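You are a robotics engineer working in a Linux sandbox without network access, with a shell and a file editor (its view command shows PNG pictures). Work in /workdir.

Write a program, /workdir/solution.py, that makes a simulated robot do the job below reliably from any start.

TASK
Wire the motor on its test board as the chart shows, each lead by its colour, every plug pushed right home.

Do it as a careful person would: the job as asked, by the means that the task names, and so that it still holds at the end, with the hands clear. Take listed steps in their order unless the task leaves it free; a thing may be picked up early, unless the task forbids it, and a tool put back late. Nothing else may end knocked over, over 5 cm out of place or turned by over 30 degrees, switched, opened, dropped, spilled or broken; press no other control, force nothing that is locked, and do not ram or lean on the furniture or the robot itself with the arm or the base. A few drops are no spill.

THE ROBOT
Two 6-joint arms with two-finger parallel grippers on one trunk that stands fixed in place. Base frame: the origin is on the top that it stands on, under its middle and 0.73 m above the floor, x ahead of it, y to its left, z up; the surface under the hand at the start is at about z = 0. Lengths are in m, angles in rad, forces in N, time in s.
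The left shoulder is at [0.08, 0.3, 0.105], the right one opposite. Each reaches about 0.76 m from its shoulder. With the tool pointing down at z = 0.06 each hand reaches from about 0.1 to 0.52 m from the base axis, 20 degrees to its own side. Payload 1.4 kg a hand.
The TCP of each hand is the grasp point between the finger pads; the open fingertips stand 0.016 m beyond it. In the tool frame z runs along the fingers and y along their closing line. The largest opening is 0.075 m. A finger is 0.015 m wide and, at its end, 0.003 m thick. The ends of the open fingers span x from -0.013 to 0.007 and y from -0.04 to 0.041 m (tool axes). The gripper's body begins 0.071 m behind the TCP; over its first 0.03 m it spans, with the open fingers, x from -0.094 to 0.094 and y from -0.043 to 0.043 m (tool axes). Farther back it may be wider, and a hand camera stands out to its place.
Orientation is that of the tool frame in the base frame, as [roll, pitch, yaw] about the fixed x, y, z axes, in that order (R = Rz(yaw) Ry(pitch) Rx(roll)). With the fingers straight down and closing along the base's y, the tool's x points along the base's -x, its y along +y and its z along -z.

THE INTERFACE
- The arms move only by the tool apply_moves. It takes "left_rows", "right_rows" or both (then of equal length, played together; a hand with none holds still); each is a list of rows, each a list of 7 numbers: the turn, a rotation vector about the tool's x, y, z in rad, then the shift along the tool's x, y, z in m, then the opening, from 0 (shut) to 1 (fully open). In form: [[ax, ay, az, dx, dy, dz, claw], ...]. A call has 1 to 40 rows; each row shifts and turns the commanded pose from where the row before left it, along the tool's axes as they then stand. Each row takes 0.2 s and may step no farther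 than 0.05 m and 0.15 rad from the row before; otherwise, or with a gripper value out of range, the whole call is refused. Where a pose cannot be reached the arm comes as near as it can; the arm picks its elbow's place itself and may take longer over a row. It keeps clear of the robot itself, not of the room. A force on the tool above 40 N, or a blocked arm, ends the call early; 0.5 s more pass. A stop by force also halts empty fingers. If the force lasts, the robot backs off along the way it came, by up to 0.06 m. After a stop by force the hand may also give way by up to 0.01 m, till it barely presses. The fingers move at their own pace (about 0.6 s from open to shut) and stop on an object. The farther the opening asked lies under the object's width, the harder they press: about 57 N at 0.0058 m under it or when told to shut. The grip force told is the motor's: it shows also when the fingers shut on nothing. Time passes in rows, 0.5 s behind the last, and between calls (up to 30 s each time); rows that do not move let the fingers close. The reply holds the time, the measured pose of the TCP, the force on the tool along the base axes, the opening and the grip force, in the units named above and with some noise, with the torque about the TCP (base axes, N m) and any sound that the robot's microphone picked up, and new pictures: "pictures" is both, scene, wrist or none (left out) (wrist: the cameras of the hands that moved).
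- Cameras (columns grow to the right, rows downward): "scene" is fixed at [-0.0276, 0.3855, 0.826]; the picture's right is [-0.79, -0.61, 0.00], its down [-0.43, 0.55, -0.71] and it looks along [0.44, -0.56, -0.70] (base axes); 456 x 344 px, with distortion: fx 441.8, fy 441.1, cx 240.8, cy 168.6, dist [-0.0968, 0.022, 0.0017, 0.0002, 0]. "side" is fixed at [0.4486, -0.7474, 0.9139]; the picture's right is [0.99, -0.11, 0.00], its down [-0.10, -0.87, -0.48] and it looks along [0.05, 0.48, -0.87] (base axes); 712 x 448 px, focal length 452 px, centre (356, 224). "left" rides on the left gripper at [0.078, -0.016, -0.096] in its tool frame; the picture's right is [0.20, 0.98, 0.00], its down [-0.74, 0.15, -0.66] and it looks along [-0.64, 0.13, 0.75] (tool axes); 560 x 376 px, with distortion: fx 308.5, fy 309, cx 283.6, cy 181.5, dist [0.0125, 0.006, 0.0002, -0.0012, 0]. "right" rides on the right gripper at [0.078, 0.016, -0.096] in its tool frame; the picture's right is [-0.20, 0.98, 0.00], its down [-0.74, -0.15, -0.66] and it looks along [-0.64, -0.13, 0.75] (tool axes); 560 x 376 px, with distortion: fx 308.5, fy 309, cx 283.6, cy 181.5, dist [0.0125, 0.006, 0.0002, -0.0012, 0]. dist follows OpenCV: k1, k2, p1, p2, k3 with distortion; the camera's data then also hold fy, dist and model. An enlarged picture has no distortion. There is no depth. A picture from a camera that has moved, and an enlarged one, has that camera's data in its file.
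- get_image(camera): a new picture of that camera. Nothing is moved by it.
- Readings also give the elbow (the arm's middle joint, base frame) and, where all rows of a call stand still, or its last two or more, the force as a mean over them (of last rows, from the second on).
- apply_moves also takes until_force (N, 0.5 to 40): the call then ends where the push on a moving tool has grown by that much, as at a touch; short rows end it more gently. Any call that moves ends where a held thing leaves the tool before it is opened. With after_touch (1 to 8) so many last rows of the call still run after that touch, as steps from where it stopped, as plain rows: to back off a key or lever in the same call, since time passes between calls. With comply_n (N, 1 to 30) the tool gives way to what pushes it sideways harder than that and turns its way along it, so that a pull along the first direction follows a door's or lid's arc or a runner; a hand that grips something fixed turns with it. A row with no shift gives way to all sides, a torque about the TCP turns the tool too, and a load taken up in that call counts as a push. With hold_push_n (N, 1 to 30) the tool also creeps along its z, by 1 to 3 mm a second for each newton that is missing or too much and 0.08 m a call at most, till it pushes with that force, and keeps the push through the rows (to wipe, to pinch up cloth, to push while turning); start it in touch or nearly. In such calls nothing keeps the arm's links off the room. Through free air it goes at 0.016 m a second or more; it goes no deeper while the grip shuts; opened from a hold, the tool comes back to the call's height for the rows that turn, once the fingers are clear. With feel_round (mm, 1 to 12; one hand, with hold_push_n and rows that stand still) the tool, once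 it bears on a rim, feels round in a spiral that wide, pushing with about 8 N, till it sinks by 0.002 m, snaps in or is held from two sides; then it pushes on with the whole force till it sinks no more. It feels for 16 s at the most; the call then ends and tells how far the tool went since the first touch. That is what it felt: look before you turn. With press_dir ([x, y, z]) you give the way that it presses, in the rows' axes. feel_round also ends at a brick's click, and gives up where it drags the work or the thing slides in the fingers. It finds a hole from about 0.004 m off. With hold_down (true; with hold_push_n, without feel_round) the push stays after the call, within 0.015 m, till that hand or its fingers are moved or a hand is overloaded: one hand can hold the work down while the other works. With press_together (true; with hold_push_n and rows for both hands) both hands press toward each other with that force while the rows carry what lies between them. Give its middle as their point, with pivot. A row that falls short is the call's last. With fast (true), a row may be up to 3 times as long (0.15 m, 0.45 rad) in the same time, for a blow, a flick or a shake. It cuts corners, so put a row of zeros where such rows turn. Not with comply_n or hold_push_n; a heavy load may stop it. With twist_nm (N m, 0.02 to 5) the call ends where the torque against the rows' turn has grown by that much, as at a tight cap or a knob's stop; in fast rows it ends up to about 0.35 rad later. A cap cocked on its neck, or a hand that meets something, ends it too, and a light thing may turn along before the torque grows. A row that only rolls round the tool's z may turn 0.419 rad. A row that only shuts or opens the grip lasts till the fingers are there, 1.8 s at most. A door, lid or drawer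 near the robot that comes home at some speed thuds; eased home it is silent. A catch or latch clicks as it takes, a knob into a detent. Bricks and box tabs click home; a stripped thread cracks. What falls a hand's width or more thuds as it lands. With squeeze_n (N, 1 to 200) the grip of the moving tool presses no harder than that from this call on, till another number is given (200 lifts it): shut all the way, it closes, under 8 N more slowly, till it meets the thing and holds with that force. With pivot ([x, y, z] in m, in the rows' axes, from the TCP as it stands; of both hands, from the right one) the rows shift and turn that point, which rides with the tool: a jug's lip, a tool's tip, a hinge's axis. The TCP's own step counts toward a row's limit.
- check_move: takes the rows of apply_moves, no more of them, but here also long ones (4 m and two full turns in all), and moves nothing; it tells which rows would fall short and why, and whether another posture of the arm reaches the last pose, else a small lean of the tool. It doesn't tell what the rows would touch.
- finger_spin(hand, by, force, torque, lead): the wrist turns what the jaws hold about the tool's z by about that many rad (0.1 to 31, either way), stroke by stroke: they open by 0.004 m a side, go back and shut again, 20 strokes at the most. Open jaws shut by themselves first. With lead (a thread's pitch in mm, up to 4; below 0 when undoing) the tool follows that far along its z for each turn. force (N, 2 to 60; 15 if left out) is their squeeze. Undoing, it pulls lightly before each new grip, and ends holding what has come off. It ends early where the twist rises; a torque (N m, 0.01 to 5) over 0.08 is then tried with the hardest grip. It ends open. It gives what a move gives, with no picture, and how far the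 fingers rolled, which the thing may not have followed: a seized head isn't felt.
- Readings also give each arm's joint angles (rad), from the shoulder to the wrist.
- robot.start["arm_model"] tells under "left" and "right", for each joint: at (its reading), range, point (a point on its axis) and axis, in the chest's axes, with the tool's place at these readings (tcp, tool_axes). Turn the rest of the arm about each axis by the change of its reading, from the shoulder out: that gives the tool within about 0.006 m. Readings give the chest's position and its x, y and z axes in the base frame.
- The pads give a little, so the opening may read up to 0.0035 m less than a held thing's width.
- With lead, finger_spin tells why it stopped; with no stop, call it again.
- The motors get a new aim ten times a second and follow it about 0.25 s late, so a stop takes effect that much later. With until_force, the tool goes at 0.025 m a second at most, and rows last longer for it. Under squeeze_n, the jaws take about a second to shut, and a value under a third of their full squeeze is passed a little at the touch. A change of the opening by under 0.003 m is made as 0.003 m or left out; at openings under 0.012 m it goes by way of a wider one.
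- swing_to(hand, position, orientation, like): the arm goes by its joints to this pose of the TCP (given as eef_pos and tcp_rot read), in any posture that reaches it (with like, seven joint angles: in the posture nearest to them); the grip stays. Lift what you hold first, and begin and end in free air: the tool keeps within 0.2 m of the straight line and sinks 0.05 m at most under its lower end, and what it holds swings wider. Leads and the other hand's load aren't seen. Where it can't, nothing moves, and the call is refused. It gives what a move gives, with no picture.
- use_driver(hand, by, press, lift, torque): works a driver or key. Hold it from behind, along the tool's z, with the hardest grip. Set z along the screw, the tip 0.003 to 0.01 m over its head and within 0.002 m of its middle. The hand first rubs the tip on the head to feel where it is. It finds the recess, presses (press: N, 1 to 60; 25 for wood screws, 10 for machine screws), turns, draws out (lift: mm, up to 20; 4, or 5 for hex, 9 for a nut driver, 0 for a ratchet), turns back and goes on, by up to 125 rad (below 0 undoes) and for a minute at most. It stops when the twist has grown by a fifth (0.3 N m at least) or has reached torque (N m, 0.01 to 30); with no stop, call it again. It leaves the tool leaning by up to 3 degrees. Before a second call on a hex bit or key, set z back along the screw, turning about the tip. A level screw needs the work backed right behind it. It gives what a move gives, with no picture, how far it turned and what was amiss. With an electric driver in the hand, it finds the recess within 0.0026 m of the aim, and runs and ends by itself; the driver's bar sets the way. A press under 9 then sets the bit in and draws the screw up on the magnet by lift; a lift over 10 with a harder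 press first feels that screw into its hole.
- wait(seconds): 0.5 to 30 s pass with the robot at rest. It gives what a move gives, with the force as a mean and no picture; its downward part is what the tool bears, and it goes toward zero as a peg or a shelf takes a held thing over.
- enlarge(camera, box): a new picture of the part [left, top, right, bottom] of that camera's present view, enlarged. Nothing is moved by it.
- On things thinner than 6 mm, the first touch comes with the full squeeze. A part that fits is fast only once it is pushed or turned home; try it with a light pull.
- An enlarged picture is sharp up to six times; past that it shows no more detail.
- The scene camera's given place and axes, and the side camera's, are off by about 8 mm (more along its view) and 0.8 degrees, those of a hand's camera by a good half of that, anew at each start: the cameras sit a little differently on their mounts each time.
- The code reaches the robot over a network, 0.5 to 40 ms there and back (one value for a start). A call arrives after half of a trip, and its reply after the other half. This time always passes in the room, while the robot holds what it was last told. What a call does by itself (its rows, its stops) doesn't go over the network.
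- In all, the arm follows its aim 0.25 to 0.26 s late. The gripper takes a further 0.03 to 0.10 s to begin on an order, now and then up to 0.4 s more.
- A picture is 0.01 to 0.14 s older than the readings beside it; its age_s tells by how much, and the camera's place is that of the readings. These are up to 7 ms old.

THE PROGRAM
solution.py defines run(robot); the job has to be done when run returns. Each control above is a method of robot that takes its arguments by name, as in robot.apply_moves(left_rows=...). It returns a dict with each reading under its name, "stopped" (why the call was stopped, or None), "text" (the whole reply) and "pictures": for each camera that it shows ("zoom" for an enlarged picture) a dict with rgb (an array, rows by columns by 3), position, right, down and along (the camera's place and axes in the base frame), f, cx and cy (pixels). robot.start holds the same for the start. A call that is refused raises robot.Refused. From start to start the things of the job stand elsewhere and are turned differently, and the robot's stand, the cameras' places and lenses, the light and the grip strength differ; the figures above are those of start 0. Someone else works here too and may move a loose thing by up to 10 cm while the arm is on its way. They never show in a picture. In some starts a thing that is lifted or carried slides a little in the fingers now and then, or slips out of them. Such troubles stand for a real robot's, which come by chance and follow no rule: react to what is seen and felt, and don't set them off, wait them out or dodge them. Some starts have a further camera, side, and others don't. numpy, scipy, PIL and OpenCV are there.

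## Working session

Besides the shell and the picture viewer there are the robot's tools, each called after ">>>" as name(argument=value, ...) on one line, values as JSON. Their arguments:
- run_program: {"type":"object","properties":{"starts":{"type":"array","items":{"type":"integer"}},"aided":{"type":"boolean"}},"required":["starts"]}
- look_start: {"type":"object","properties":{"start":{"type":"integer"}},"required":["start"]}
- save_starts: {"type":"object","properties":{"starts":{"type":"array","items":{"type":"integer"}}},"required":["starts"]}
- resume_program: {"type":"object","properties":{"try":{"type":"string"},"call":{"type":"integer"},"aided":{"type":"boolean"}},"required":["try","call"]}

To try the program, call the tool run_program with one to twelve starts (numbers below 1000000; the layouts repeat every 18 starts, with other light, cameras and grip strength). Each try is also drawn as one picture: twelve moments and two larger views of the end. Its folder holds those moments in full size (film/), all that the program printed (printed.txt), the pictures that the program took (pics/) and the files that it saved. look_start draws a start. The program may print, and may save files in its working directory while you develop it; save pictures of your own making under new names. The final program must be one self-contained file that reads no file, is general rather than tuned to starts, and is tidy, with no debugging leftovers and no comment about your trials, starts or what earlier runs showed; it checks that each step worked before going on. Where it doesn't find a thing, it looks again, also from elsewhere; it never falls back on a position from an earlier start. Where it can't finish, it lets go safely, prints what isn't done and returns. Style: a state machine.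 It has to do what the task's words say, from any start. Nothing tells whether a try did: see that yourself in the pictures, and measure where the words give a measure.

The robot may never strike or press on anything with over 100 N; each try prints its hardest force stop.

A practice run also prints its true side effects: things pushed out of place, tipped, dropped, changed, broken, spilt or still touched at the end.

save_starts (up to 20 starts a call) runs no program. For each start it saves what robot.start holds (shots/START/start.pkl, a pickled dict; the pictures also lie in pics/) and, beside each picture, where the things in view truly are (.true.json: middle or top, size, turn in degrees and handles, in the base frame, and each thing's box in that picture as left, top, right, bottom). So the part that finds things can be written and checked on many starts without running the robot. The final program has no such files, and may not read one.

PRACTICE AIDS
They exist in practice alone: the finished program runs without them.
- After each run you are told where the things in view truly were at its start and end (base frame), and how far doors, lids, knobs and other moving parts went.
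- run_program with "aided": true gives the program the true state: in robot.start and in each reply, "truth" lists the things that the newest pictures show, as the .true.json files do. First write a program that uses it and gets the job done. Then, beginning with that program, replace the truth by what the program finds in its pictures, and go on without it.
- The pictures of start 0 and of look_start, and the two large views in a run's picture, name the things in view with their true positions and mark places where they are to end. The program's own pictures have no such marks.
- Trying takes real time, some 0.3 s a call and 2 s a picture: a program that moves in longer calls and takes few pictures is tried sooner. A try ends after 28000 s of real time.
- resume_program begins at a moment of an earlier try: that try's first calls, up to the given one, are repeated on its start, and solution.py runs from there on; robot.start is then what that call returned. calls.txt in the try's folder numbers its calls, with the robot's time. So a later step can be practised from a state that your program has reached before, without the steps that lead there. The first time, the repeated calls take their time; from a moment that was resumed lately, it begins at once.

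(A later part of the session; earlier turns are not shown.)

```bash
cd /workdir; wc -l s/*.py w/o.py w/mk.sh; cat w/mk.sh; cat w/ed2.py; cat s/a_geo.py s/e_arm.py
```

```text
   113 s/a_geo.py
    75 s/b_view.py
   144 s/c_board.py
    55 s/d_room.py
   317 s/e_arm.py
   102 s/f_calib.py
   219 s/g_plugs.py
   182 s/h_plans.py
   801 s/i_job.py
     1 w/o.py
     2 w/mk.sh
  2011 total
#!/bin/bash
cd /workdir; cat s/*.py w/dev.py "$@" > solution.py
A='../s/e_arm.py';H='../s/h_plans.py';J='../s/i_job.py';G='../s/g_plugs.py'
def S(f,a,b):
    t=open(f).read();assert t.count(a)==1,(f,t.count(a),a[:70]);open(f,'w').write(t.replace(a,b))
def Bt(f,a,b,new):
    t=open(f).read();assert t.count(a)==1,(f,t.count(a),a[:70]);i=t.index(a);k=t.index(b,i+1);open(f,'w').write(t[:i]+new+t[k:])
from contextlib import suppress
from functools import partial
from itertools import islice, product

import numpy as np
import cv2
from scipy import ndimage as ndi
from scipy.optimize import least_squares
from scipy.spatial.transform import Rotation as Rot

UP = np.array([0., 0., 1.])
rad, deg = np.radians, np.degrees


# ---------------------------------------------------------------- geometry
def rotv(v):
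    return cv2.Rodrigues(np.asarray(v, float))[0]


def logr(R):
    return Rot.from_matrix(R).as_rotvec()


def frame(R=np.eye(3), p=(0, 0, 0)):
    T = np.eye(4)
    T[:3, :3], T[:3, 3] = R, p
    return T


def twist(x):
    return frame(rotv(x[3:6]), x[:3])


def flat(x, y, yaw, z=0.):
    return twist([x, y, z, 0, 0, yaw])


def inv(T):
    return frame(T[:3, :3].T, -T[:3, :3].T @ T[:3, 3])


def ap(T, P):
    return np.asarray(P) @ T[:3, :3].T + T[:3, 3]


def shifted(T, d):
    return frame(T[:3, :3], T[:3, 3] + d)


def unit(v):
    return np.asarray(v, float) / np.linalg.norm(v, axis=-1, keepdims=True)


def heading(a):
    return np.array([np.cos(a), np.sin(a), 0.])


def bearing(v):
    return np.arctan2(v[1], v[0])


def wrap(a):
    return (a + np.pi) % (2 * np.pi) - np.pi


def ramp(x, a, b):
    return np.clip((x - a) / (b - a), 0, 1)


def attitude(side, tilt):
    """Tool axes with the camera toward the bearing `side`, leant by `tilt` so that the camera sinks."""
    return rotv(UP * (side + np.pi)) @ rotv([0, -tilt, 0]) @ np.diag([-1., 1., -1.])


# -------------------------------------------------------------- kinematics
SHOULDER, UPPER, FORE, WRIST = (.02, .105), .264, (.245, .06), .074
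FLANGE = frame([[0, 0, 1], [0, 1, 0], [-1, 0, 0]], (.1663, 0, -.044))
LINKS = np.array([(0, 0, 0), (SHOULDER[0], 0, SHOULDER[1]), (0, 0, UPPER), (FORE[0], 0, FORE[1]), (WRIST, 0, 0), (0, 0, 0)])
AXES = np.eye(3)[[2, 1, 1, 1, 2, 0]]
Q_LOW = np.array([-2.58, -1.535, -1.535, -1.535, -1.535, -2.059])
Q_HIGH = np.array([2.58, 2.059, 1.483, 1.535, 1.535, 2.059])
ELBOW_STRAIGHT = -.9
STIFFNESS = np.array([80., 80., 80., 15., 10., 10.])


def chain(base, q):
    """Tool pose, joint places and joint axes at the joint angles q."""
    R, p, places, axes = np.eye(3), np.array(base, float), [], []
    for link, axis, angle in zip(LINKS, AXES, q):
        p = p + R @ link
        places.append(p)
        axes.append(R @ axis)
        R = R @ rotv(axis * angle)
    return frame(R, p) @ FLANGE, np.array(places), np.array(axes)


def solve(base, T):
    """Joint angles for a tool pose, and the room left to the nearest limit (below 0: out of reach)."""
    x, z = T[:3, 0], T[:3, 2]
    w = T[:3, 3] - base - FLANGE[0, 3] * z + FLANGE[2, 3] * x
    yaw = bearing(w)
    out, left = heading(yaw), heading(yaw + np.pi / 2)
    side, pitch = np.arcsin(np.clip(z @ left, -1, 1)), np.arctan2(-z[2], z @ out)
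    r = w @ out - WRIST * np.cos(pitch) - SHOULDER[0]
    h = w[2] + WRIST * np.sin(pitch) - SHOULDER[1]
    fore, span = np.hypot(*FORE), np.hypot(r, h)
    bend = np.arccos(np.clip((span ** 2 - UPPER ** 2 - fore ** 2) / (2 * UPPER * fore), -1, 1))
    shoulder = np.arctan2(r, h) - np.arctan2(fore * np.sin(bend), UPPER + fore * np.cos(bend))
    elbow = bend - np.arctan2(*FORE)
    normal = out * np.sin(pitch) + UP * np.cos(pitch)
    roll = np.arctan2(x @ np.cross(normal, z), -x @ normal)
    q = np.array([yaw, shoulder, elbow, wrap(pitch - shoulder - elbow), side, roll])
    return q, min((q - Q_LOW).min(), (Q_HIGH - q).min(), 10 * (UPPER + fore - span))


# ----------------------------------------------------------------- the arm
class Trouble(Exception):
    """A step did not work out."""


class Stopped(Trouble):
    """The robot ended a move early."""


BASE_RADIUS, BASE_TOP = .06, .17
FULL_GAP, FINGERTIP = .075, np.array([.0055, .0018, .016])
MASSES = np.array([1.1, .7, .45, .37, .9])
SAG = np.array([0, .0014, .0015, .0047, .015, 0])
FRICTION = np.array([[-.004, -.018, -.014, -.011, -.013, -.011], [.005, .012, .01, .013, .013, .013]])
JERKINESS = np.array([.0012, .004, .003, .0025, .002, .002])
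ROCKING = np.array([(0, 0, 0, np.cos(a), np.sin(a), 0) for a in np.arange(12) * np.pi / 3])
SUBSETS = np.array([[k >> j & 1 for j in range(6)] for k in range(1, 64)], bool)


def weight_torques(q):
    T, P, axes = chain(np.zeros(3), q)
    centres = np.array([(P[1] + P[2]) / 2, .3 * P[2] + .7 * P[3], (P[3] + P[4]) / 2, P[4], ap(T, [-.04, 0, -.11])])
    borne = np.triu(np.ones((6, 5)), -1) * MASSES * 9.8
    levers = borne @ centres - borne.sum(1)[:, None] * P
    return axes[:, 1] * levers[:, 0] - axes[:, 0] * levers[:, 1]


def explore(ends, clear):
    """A way between two sets of joint angles, from two trees of `clear` steps that grow toward each other; or None."""
    def nearest(tree, q):
        return min(tree, key=lambda way: np.linalg.norm(way[-1] - q))

    rng, trees = np.random.default_rng(0), [[[q]] for q in ends]
    low, high = np.maximum(np.minimum(*ends) - .6, [*Q_LOW[:2], ELBOW_STRAIGHT, *Q_LOW[3:]]), np.minimum(np.maximum(*ends) + .6, Q_HIGH)
    for k in range(1200):
        aim = rng.uniform(low + .1, high - .1)
        way = nearest(trees[k % 2], aim)
        q = way[-1] + unit(aim - way[-1]) * min(np.linalg.norm(aim - way[-1]), rng.uniform(.1, .5))
        if clear(way[-1], q):
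            trees[k % 2].append([*way, q])
            back = nearest(trees[1 - k % 2], q)
            if clear(q, back[-1]):
                way = [*way, q, *back[::-1]][::1 - 2 * (k % 2)]
                for i in range(len(way)):
                    del way[i + 1:max((j for j in range(i + 2, len(way)) if clear(way[i], way[j])), default=0)]
                return way
    return None


class Arm:
    """One arm. Its q and T are the true ones as far as calibration knows them; `read` and `aim` are the motors'."""

    def __init__(self, robot, hand):
        self.robot, self.hand = robot, hand
        self.base = np.array([.06, .3 if hand == 'left' else -.3, 0.])
        self.offset, self.sag, self.lag, self.spring = np.zeros(6), SAG, FRICTION.copy(), np.zeros(6)
        self.note(robot.start)
        self.lens = View(robot.start['pictures'][hand])
        self.given_mount = inv(self.read_pose) @ self.lens.T
        self.mount, self.aim, self.gap, self.load = self.given_mount, None, self.span, np.zeros((0, 4))
        self.screen(self.lens, .015, .006)

    def note(self, reply):
        self.reply = reply
        self.read_pose = frame(Rot.from_euler('xyz', reply[self.hand + '_tcp_rot']).as_matrix(), reply[self.hand + '_eef_pos'])
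        self.read = solve(self.base, self.read_pose)[0]
        self.span, self.squeeze = reply[self.hand + '_finger_gap'], reply[self.hand + '_gripper_force']

    def error(self, q):
        return self.offset + self.sag * weight_torques(q)

    @property
    def q(self):
        return self.read + self.error(self.read + self.offset)

    @property
    def T(self):
        return self.pose(self.q)

    def pose(self, q):
        return chain(self.base, q)[0]

    def reach(self, T, margin=.04):
        """Joint angles for a tool pose, or None."""
        q = solve(self.base, T)[0]
        motors = q - self.error(q) if q[2] > ELBOW_STRAIGHT else q + 9
        return q if min((motors - Q_LOW).min(), (Q_HIGH - motors).min()) > margin else None

    def lean(self, T, point=np.zeros(3)):
        """Joint angles that bring a point of the tool where T has it, leaning outward as little as need be."""
        at = ap(T, point)
        for tilt in rad(np.arange(0, 110, 3)):
            R = rotv(heading(bearing(at - self.base) - np.pi / 2) * tilt) @ T[:3, :3]
            q = self.reach(frame(R, at - R @ point))
            if q is not None and abs(wrap(q[0] - bearing(at - self.base))) < 1.2:
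                return q
        return None

    @property
    def eye(self):
        return ap(self.T, self.mount[:3, 3])

    def lowest(self):
        """The height of the lowest corner of the fingertips."""
        return ap(self.T, [(x, side * (self.span / 2 + FINGERTIP[1]), FINGERTIP[2]) for x in (-.008, .004) for side in (-1, 1)])[:, 2].min()

    def sees(self, at):
        return self.lens.holds(self.lens.project(ap(inv(self.mount), at)), -20)

    def look(self, at=None, width=.09):
        """A picture of the hand's camera, enlarged round the point `at` of the tool if one is given."""
        if at is None:
            view = View(self.robot.get_image(camera=self.hand)['pictures'][self.hand])
        else:
            if not self.sees(at):
                raise Trouble('what is to be looked at is out of sight')
            P = ap(inv(self.mount), at)
            half = self.lens.size / self.lens.size[0] * self.lens.f[0] * width / P[2] / 2
            half *= min(1, (self.lens.size / half).min() / 2)
            middle = np.clip(self.lens.project(P), half, self.lens.size - half)
            view = View(self.robot.enlarge(camera=self.hand, box=np.r_[middle - half, middle + half].astype(int).tolist())['pictures']['zoom'])
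        view.T = self.T @ self.mount
        self.screen(view, self.span)
        return view

    def screen(self, view, gap, margin=0.):
        """Blank the hand in a picture of its own camera."""
        balls = np.r_[fingers(gap), PALM[:6]] + [0, 0, 0, margin]
        balls[:, :3] = ap(inv(self.mount), balls[:, :3])
        view.hide([balls[:-6:2], balls[1:-6:2], balls[-6:]])

    # ---- motion
    def anchor(self):
        """Make the commanded pose the one that the arm has now."""
        self.aim, self.spring = self.read.copy(), np.zeros(6)
        place, turn = self.read_pose[:3, 3], Rot.from_matrix(self.read_pose[:3, :3]).as_euler('xyz')
        with suppress(self.robot.Refused):
            self.note(self.robot.swing_to(hand=self.hand, position=place.tolist(), orientation=turn.tolist()))

    def send(self, aims, pace=1., rest=2, **options):
        """Command the motors through these joint angles."""
        if self.aim is None:
            self.anchor()
        rows, claw = [], float(np.clip(self.gap / FULL_GAP, 0, 1))
        for aim in np.clip(np.reshape(aims, (-1, 6)), Q_LOW + .002, Q_HIGH - .002):
            count = 1
            while True:
                poses = [self.pose(q) for q in np.linspace(self.aim, aim, count + 1)]
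                steps = np.array([[*logr(d[:3, :3]), *d[:3, 3], claw] for d in (inv(a) @ b for a, b in zip(poses, poses[1:]))])
                excess = max(np.linalg.norm(steps[:, :3], axis=1).max() / .12, np.linalg.norm(steps[:, 3:6], axis=1).max() / .035) / pace
                if excess <= 1:
                    break
                count = max(count + 1, int(count * excess))
            rows, self.aim = rows + steps.tolist(), aim
        rows += [[0.] * 6 + [claw]] * rest
        heard, astray = '', False
        for i in range(0, len(rows), 40):
            call = {self.hand + '_rows': rows[i:i + 40]}
            try:
                astray |= len(aims) > 0 and 'fall short' in self.robot.check_move(**call)['text']
                if astray: P('  why', self.robot.check_move(**call)['text'][:200])  #D
                self.note(self.robot.apply_moves(**call, **options))
            except self.robot.Refused as why:
                self.aim = None
                raise Trouble(f'a move was refused: {why}')
            heard += self.reply['text']
            if self.reply['stopped']:
                self.aim = None
                raise Stopped(f'a move was stopped: {self.reply["stopped"]}')
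        if astray:
            P('  ASTRAY', self.robot.calls)  #D
            self.aim = None
        return heard

    def bend(self, q, point, force):
        """How far the motors' aim must lie ahead for a point of the tool to push with a force."""
        T, places, axes = chain(self.base, q)
        return np.cross(axes, ap(T, point) - places) @ force / STIFFNESS

    def follow(self, way, push=None, point=np.zeros(3), **options):
        """Go through joint angles, with each motor's aim ahead by as much as its friction holds it back.

        `push` gives for each of them a force that the arm's springs are to put on `point` of the tool."""
        if self.aim is None:
            self.anchor()
        start = at = self.read
        aims, lead, sense = [], self.aim - at - self.spring, np.zeros(6)
        lead = np.clip(lead, self.lag[0] - .015, self.lag[1] + .015)
        for q, force in zip(way, np.broadcast_to(np.zeros(3) if push is None else push, (len(way), 3))):
            step = q - self.error(q) - at
            sense = np.where(np.abs(step) > .001, np.sign(step), sense)
            ahead = np.where(sense > 0, self.lag[1], np.where(sense < 0, self.lag[0], lead))
            ahead = np.where((np.abs(step) < .015) & (sense * lead > sense * ahead), lead, ahead)
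            aims += [at + ahead + self.spring] * bool(np.abs(ahead - lead).max() > .01)
            self.spring = self.bend(q, point, force)
            at, lead = at + step, ahead
            aims.append(at + lead + self.spring)
        heard = self.send(aims, **options)
        if push is None and self.aim is not None:
            behind = self.aim - self.read
            if (behind < FRICTION[0] - .02).any() or (behind > FRICTION[1] + .02).any():
                self.aim = None
            else:
                behind = np.clip(behind, FRICTION - .012, FRICTION + .012)
                self.lag += .3 * (behind - self.lag) * [sense < 0, sense > 0] * (np.abs(self.read - start) > .01)
        return heard

    def push(self, point, force, rock=0.):
        """Put a force on a point of the tool that meets something firm, while the wrist rocks by an angle.

        A move that ends with the aim far ahead of the tool counts as blocked, so such a force is eased again at the end."""
        if self.aim is None:
            self.anchor()
        spring = self.bend(self.q, point, force)
        change, lead = spring - self.spring, np.clip(self.aim - self.read - self.spring, *self.lag)
        ahead = spring + self.sag * STIFFNESS * change + np.select([change < -.002, change > .002], self.lag, lead)
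        kept = min((.045 if force[2] > 0 else .11) / np.linalg.norm((self.pose(self.read + ahead) - self.pose(self.read))[:3, 3]), 1)
        turns = rock * ROCKING if rock else np.zeros((6 if kept < 1 else 0, 6))
        self.spring = kept * spring
        return self.send(self.read + np.r_[ahead + turns, [kept * ahead]], pace=.5)

    def miss(self, T, point, lever):
        now = self.T
        return np.r_[ap(T, point) - ap(now, point), lever * logr(T[:3, :3] @ now[:3, :3].T)]

    def settle(self, T, point, within=.001, lever=.04, upright=1., tries=8):
        """Bring a point of the tool where T has it, by those joints that can be trusted with the step."""
        weights = np.array([1, 1, upright, 1, 1, 1])
        for _ in range(tries):
            miss = weights * self.miss(T, point, lever)
            if np.linalg.norm(miss) < within:
                break
            now, places, axes = chain(self.base, self.q)
            J = weights[:, None] * np.r_[np.cross(axes, ap(now, point) - places).T, lever * axes.T]
            steps = np.linalg.pinv(J * SUBSETS[:, None], 1e-3) @ miss
            risk = ((steps @ J.T - miss) ** 2).sum(1) + SUBSETS @ (JERKINESS ** 2 * (J ** 2).sum(0))
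            self.follow([self.q + steps[risk.argmin()]], rest=1)
        return np.linalg.norm(weights * self.miss(T, point, lever))

    def line(self, T, point=np.zeros(3), step=.015):
        """Joint angles along the straight way of a point of the tool to the pose T, as far as it is in reach."""
        now = self.T
        a, b, turn = ap(now, point), ap(T, point), logr(T[:3, :3] @ now[:3, :3].T)
        way = [self.q]
        for t in np.linspace(0, 1, 2 + int(np.linalg.norm(b - a) / step + np.linalg.norm(turn) / .2))[1:]:
            R = rotv(t * turn) @ now[:3, :3]
            q = self.lean(frame(R, a + t * (b - a) - R @ point), point)
            if q is not None and np.abs(q - way[-1]).max() < .5:
                way.append(q)
        return way[1:]

    def grip(self, gap, force=200):
        self.gap = gap
        self.send([], rest=5, squeeze_n=force)

    # ---- keeping clear
    def balls(self, q, gap, laden=True):
        """Balls that stand for fingers, load, hand and links, and how many of them ride with the tool."""
        T, P, axes = chain(self.base, q)
        tool = np.r_[fingers(gap), self.load[:None if laden else 0], PALM, [(.087, self.mount[1, 3], -.106, .018)]]
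        elbow = P[2] + rotv(axes[2] * (q[1] + q[2])) @ UP * FORE[1]
        links = np.r_[[P[4] + .07 * axes[4], P[4], P[3]], np.linspace(P[3], elbow, 5)[1:], np.linspace(P[2], P[1], 4)[:2]]
        return np.r_[np.c_[ap(T, tool[:, :3]), tool[:, 3]], np.c_[links, np.full(len(links), .042)]], len(tool)

    def own_room(self, balls):
        """The least clearance of some balls from the arm's own base."""
        P = balls[:, :3] - self.base
        return (np.hypot(np.maximum(np.hypot(P[:, 0], P[:, 1]) - BASE_RADIUS, 0), np.maximum(P[:, 2] - BASE_TOP, 0)) - balls[:, 3]).min()

    def room(self, q, solids, gap=None, floor=0., laden=True):
        """The least clearance of the arm from the solids, the table and its own base. Fingertips may come down to `floor`."""
        balls, count = self.balls(q, max(self.gap, self.span) if gap is None else gap, laden)
        above = balls[:, 2] - np.where(np.arange(len(balls)) < 8, floor, 0)
        return min((np.minimum(distances(solids, balls[:, :3]), above) - balls[:, 3]).min(), self.own_room(balls[:count]))

    def route(self, goal, solids, margin=.015, floor=.01, leash=None):
        """A short way to the joint angles `goal` that keeps clear of the solids and within the `leash` (a place and a length)."""
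        ends = [self.q, goal]
        least = [self.room(q, solids, floor=floor) - .003 for q in ends]
        spots = [self.pose(q)[:3, 3] for q in ends]
        slack = leash and max(leash[1], *np.linalg.norm(spots - leash[0], axis=1) + .015)

        def clear(a, b, widening):
            for t in np.random.default_rng(0).permutation(np.linspace(0, 1, 3 + int(np.abs(b - a).max() / .035))):
                q = a + t * (b - a)
                at = self.pose(q)[:3, 3]
                need = min(margin, *(room + widening * np.linalg.norm(at - spot) for room, spot in zip(least, spots)))
                if self.room(q, solids, floor=floor) < need or leash and np.linalg.norm(at - leash[0]) > slack:
                    return False
            return True

        def length(way):
            marks = np.array([ap(self.pose(q), [(0, 0, 0), (.08, 0, -.1), (-.04, 0, -.2)]) for q in way])
            return np.linalg.norm(np.diff(marks, axis=0), axis=2).sum()

        def exits(q, widening):
            T = self.pose(q)
            home = unit((self.base - T[:3, 3]) * [1, 1, 0])
            stops = [self.lean(shifted(T, d * way)) for d in (.03, .07, .12, .18) for way in (UP, -T[:3, 2], UP + home)]
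            stops += [self.lean(shifted(T, .1 * way + .05 * UP)) for way in (np.cross(UP, home), np.cross(home, UP), -home)]
            return [[]] + [[stop] for stop in stops if stop is not None and clear(q, stop, widening)]

        for widening in (.15, .02):
            if clear(*ends, widening):
                return [goal]
            first, last = (exits(q, widening) for q in ends)
            folded = [[(ends[0][0] + goal[0]) / 2, -.4, .35, 1.1, 0, (ends[0][5] + goal[5]) / 2]]
            for way in sorted((np.array([ends[0], *a, *middle, *b, goal]) for a in first for b in last for middle in ([], folded)), key=length):
                if all(clear(a, b, widening) for a, b in zip(way, way[1:])):
                    return list(way[1:])
        for widening in (.05, 0, -.05):
            way = explore(ends, partial(clear, widening=widening))
            if way:
                return way[1:]
        raise Trouble('no clear way')
```

```bash
cd /workdir; cat s/h_plans.py
```

```text
# ------------------------------------------------------------------- plans
GRIP_BACK, DEEP_GRIP, LEAD_REACH = .038, .033, .3
OPEN_TO_LOOK, OPEN_TO_PASS = .045, .028
WORK_ANGLE, STEEPEST_GRIP, UPRIGHT_ANGLE, WALL_HEIGHT = rad(29), rad(50), rad(12), .028
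INWARD = 1.55
CAMERA_STALK = np.array([(.087, 0, -.106), (.06, 0, -.11)])


def held_plug(angle, ahead=GRIP_BACK):
    axis = np.array([np.sin(angle), 0, np.cos(angle)])
    return Plug(GRIP_POINT + ahead * axis, axis)


def plug_balls(plug):
    return np.c_[plug.at(np.array([.003, .023, .033, .043])), [.003, .007, .007, .007]]


def plug_solid(plug):
    middle = plug.at(MIDDLE)
    return solid(flat(*middle[:2], bearing(plug.axis)), (-.02, .028, 0, 0), middle[2] + .004, rounding=.005)


def camera_pose(arm, target, side, tilt, distance):
    """The tool's pose that has `target` in the picture a little above the fingertips."""
    R = attitude(side, tilt)
    return frame(R, target - R @ (distance * unit([-.4, 0, .92]) + arm.mount[:3, 3]))


class Sight:
    """Spots that are to be seen, best from a `distance` and with the view at an `angle` to a `normal`, past some `screens`."""

    def __init__(self, spots, screens, distance, angle=0., normal=UP):
        self.spots, self.screens, self.distance, self.angle, self.normal = spots, np.array(screens), distance, angle, normal
        self.weights = np.ones(len(spots))

    def quality(self, arm, T, screened=True):
        """How well the hand's camera sees each spot when the tool has the pose T."""
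        camera = T @ arm.mount
        uv, lines = arm.lens.project(ap(inv(camera), self.spots)), camera[:3, 3] - self.spots
        plain = arm.lens.holds(uv, 30) & ~np.isnan(arm.lens.sample(uv[None])[0, :, 0])
        if screened:
            along = self.spots + np.multiply.outer(np.linspace(.06, .8, 15), lines)
            plain &= distances(self.screens, along.reshape(-1, 3)).reshape(15, -1).min(0) > 0
        far, askew = np.linalg.norm(lines, axis=1) / self.distance - 1, np.arccos(np.clip(unit(lines) @ self.normal, -1, 1)) - self.angle
        return plain * np.exp(-(far / .6) ** 2 - (askew / .9) ** 2)

    def vantage(self, arm, solids, used):
        """Joint angles for the look that shows the most, away from the eyes already `used`; None if there are none."""
        def worth(q, screened=True):
            T = arm.pose(q)
            apart = min([np.linalg.norm(ap(T, arm.mount[:3, 3]) - eye) for eye in used] + [.12])
            return self.weights @ self.quality(arm, T, screened) * (.04 + apart) / (12 + np.linalg.norm(q - arm.q))

        rng, options = np.random.default_rng(len(used)), []
        for spot in rng.choice(self.spots, 1500, p=self.weights / self.weights.sum()):
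            target = spot + rng.normal(0, .12 * self.distance, 3)
            T = camera_pose(arm, target, bearing(arm.base - target) + rng.uniform(-2, 2), rng.uniform(-.7, .9), self.distance * rng.uniform(.7, 1.5))
            options.append(arm.reach(T, .08) if T[2, 3] > .09 else None)
        options = (q for q in options if q is not None and q[0] * np.sign(arm.base[1]) > -INWARD)
        options = sorted(options, key=partial(worth, screened=False), reverse=True)
        return max(islice((q for q in options if arm.room(q, solids, OPEN_TO_LOOK) > .025), 20), key=worth, default=None)


class Grasp:
    """A way to take a lying plug: its pin toward the camera (+1) or away (-1), and the tool's skew, roll and tilt."""

    def __init__(self, way, skew, roll, tilt):
        self.way, self.skew, self.roll, self.tilt = way, rad(skew), rad(roll), rad(tilt)
        self.square = abs(roll) <= 15 and abs(skew) <= 12 and abs(tilt) <= 35
        self.cost = np.interp(abs(roll), [0, 20, 35], [0, 30, 130]) + .7 * abs(tilt + 5) + 1.2 * abs(skew)
        self.cost += 35 * (way < 0) + 15 * (tilt > 15) + 70 * (not self.square)
        self.gap = OPEN_TO_PASS + (.012 + .013 * abs(np.sin(self.skew))) / np.cos(self.skew) - .012

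    def pose(self, plug):
        along = bearing(plug.axis) + self.skew
        R = rotv(heading(along) * self.roll) @ attitude(along + np.pi * (self.way < 0), self.tilt)
        return frame(R, plug.at(GRIP_BACK) - R @ GRIP_POINT)


GRASPS = sorted((Grasp(way, skew, roll, tilt) for way in (1, -1) for skew in range(-48, 49, 12) for roll in range(-35, 36, 5)
                 for tilt in range(-35, 46, 5)), key=lambda grasp: grasp.cost)


def plan_grasp(arm, plug, solids, failed=()):
    """The best way for this arm to take a lying plug, unlike the tool poses that have `failed`, and its cost; or None."""
    plug = Plug(plug.tip + max(BODY_RADIUS - plug.at(GRIP_BACK)[2], 0) * UP, plug.axis)
    least, enough = (-.003, 0) if plug.at(GRIP_BACK)[2] > .02 else (.002, .009)
    best = (None, np.inf)
    for grasp in GRASPS:
        if grasp.cost >= best[1]:
            break
        T = grasp.pose(plug)
        q = arm.reach(T, .05)
        if q is not None and arm.reach(shifted(T, -.03 * T[:3, 2])) is not None:
            room = arm.room(q, solids, grasp.gap, -.02)
            alike = sum(np.linalg.norm(D[:3, 3]) < .02 and np.linalg.norm(logr(D[:3, :3])) < rad(20) for D in (inv(T) @ F for F in failed))
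            if room > least:
                best = min(best, (grasp, grasp.cost + 12000 * max(enough - room, 0) + 30 * alike), key=lambda option: option[1])
    return best


class Rearing:
    """Turning a held plug about its tip, which rests at `spot` on a wall that lies ahead along `toward`.

    The plug's lean from the vertical goes from `lean` to UPRIGHT_ANGLE, the tool's tilt from `tilt` to `last_tilt`."""

    def __init__(self, spot, toward, held, angle, steepest):
        self.spot, self.toward, self.last_tilt = spot, toward, angle - UPRIGHT_ANGLE
        self.length = (held.tip - GRIP_POINT) @ held.axis - PIN_RADIUS
        self.lean = min(grip_angle(held) - self.last_tilt, steepest)
        self.tilt = grip_angle(held) - self.lean

    def pose(self, lean, tilt):
        """The hand rises a little faster than the arc, so that the tip slides up the wall and does not jam."""
        R, rise = attitude(bearing(self.toward), tilt), .006 * (self.lean - lean)
        return frame(R, self.spot + rise * UP + self.length * (UP * np.cos(lean) - self.toward * np.sin(lean)) - R @ GRIP_POINT)

    def poses(self):
        return [self.pose(lean, self.tilt) for lean in (self.lean, min(self.lean, rad(35)))] + [self.pose(UPRIGHT_ANGLE, self.last_tilt)]


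def hook_risk(T, cables):
    """How near the hand's camera comes to the cables, whose loops would catch on its stalk; 0 if it stays well away."""
    return max(1 - distances(cables, ap(T, CAMERA_STALK)).min() / .07, 0) ** 2


def plan_rearing(arm, held, angle, B, solids, cables, anchor):
    """The best place on a block's outer wall for rearing the held plug to a grip `angle`, in reach of the lead's `anchor`; or None."""
    sites = [(x, y, turn) for x, turn, block in ((BLOCKS[0][0], 0, BLOCKS[0]), (BLOCKS[2][1], np.pi, BLOCKS[2]))
             for y in np.arange(block[2] + .016, block[3] - .015, .011)]
    sites += [(x, block[2], np.pi / 2) for block in BLOCKS for x in np.arange(block[0] + .016, block[1] - .015, .012)]
    options, here = [], arm.T[:3, 3]
    for x, y, turn in sites:
        spot = ap(B, [x, y, WALL_HEIGHT] - PIN_RADIUS * heading(turn))
        if anchor is not None and np.linalg.norm(spot - anchor) > LEAD_REACH - .05:
            continue
        zones = cables if anchor is None else np.r_[cables, [post(np.eye(4), anchor + .06 * unit(spot - anchor), .008, .16)]]
        for skew, steepest in product(rad([0, -13, 13, -26, 26]), rad([66, 72])):
            rearing = Rearing(spot, B[:3, :3] @ heading(turn + skew), held, angle, steepest)
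            poses = rearing.poses()
            cost = .25 * np.linalg.norm(spot - here) + .6 * skew ** 2 + .3 * steepest + max(hook_risk(T, zones) for T in poses)
            cost += 1.5 * max(ap(inv(B) @ poses[-1], CAMERA_STALK[0])[1], -.085) + 3 * max(.24 - np.linalg.norm((poses[0][:3, 3] - arm.base)[:2]), 0)
            options.append((cost, rearing))
    best = (np.inf, None)
    for cost, rearing in sorted(options, key=lambda option: option[0]):
        if cost > best[0]:
            break
        way = [arm.reach(T, .06) for T in rearing.poses()]
        if all(q is not None for q in way):
            room = min(arm.room(q, solids, laden=False) for q in way)
            if room > .001:
                best = min(best, (cost + 8 * max(.008 - room, 0), rearing), key=lambda option: option[0])
    return best[1]


def plugging_pose(held, hole, up, side):
    """The tool's pose that has the held plug along `up` with its tip at `hole`, and the camera toward the bearing `side`."""
    R = attitude(side, grip_angle(held))
    R = rotv(np.cross(R @ held.axis, -up)) @ R
    return frame(R, hole - R @ held.tip)


def plan_plugging(arm, held, hole, solids, cables, jammed):
    """The cost of putting the held plug into a socket, endless if it is held too much askew for that, and the camera's bearing.

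    Bearings like those at which the plug has `jammed` cost more."""
    best = (np.inf, None)
    for turn in rad(np.arange(-100, 101, 10)):
        side = bearing(arm.base - hole) + turn
        poses = [plugging_pose(held, hole + height * UP, UP, side) for height in (.03, -PIN_LENGTH)]
        way = [arm.reach(T, margin) for T, margin in zip(poses, (.04, .07))]
        if all(q is not None for q in way):
            bend = arm.bend(way[1], held.tip, -28 * UP)
            balls, count = arm.balls(way[1] + bend, 0)
            room = min(arm.room(way[1], solids, OPEN_TO_PASS, laden=False), arm.own_room(balls[:count]))
            cost = .7 * abs(turn) + 100 * max(.015 - room, 0) + 2 * np.linalg.norm(bend[3:]) + 4 * hook_risk(poses[1], cables)
            cost += sum(.5 * np.exp(-(wrap(side - old) / .3) ** 2) for old in jammed)
            if room > .001 and cost < best[0] and (Q_LOW < way[1] + bend).all() and (way[1] + bend < Q_HIGH).all():
                best = (cost, side)
    return best
```

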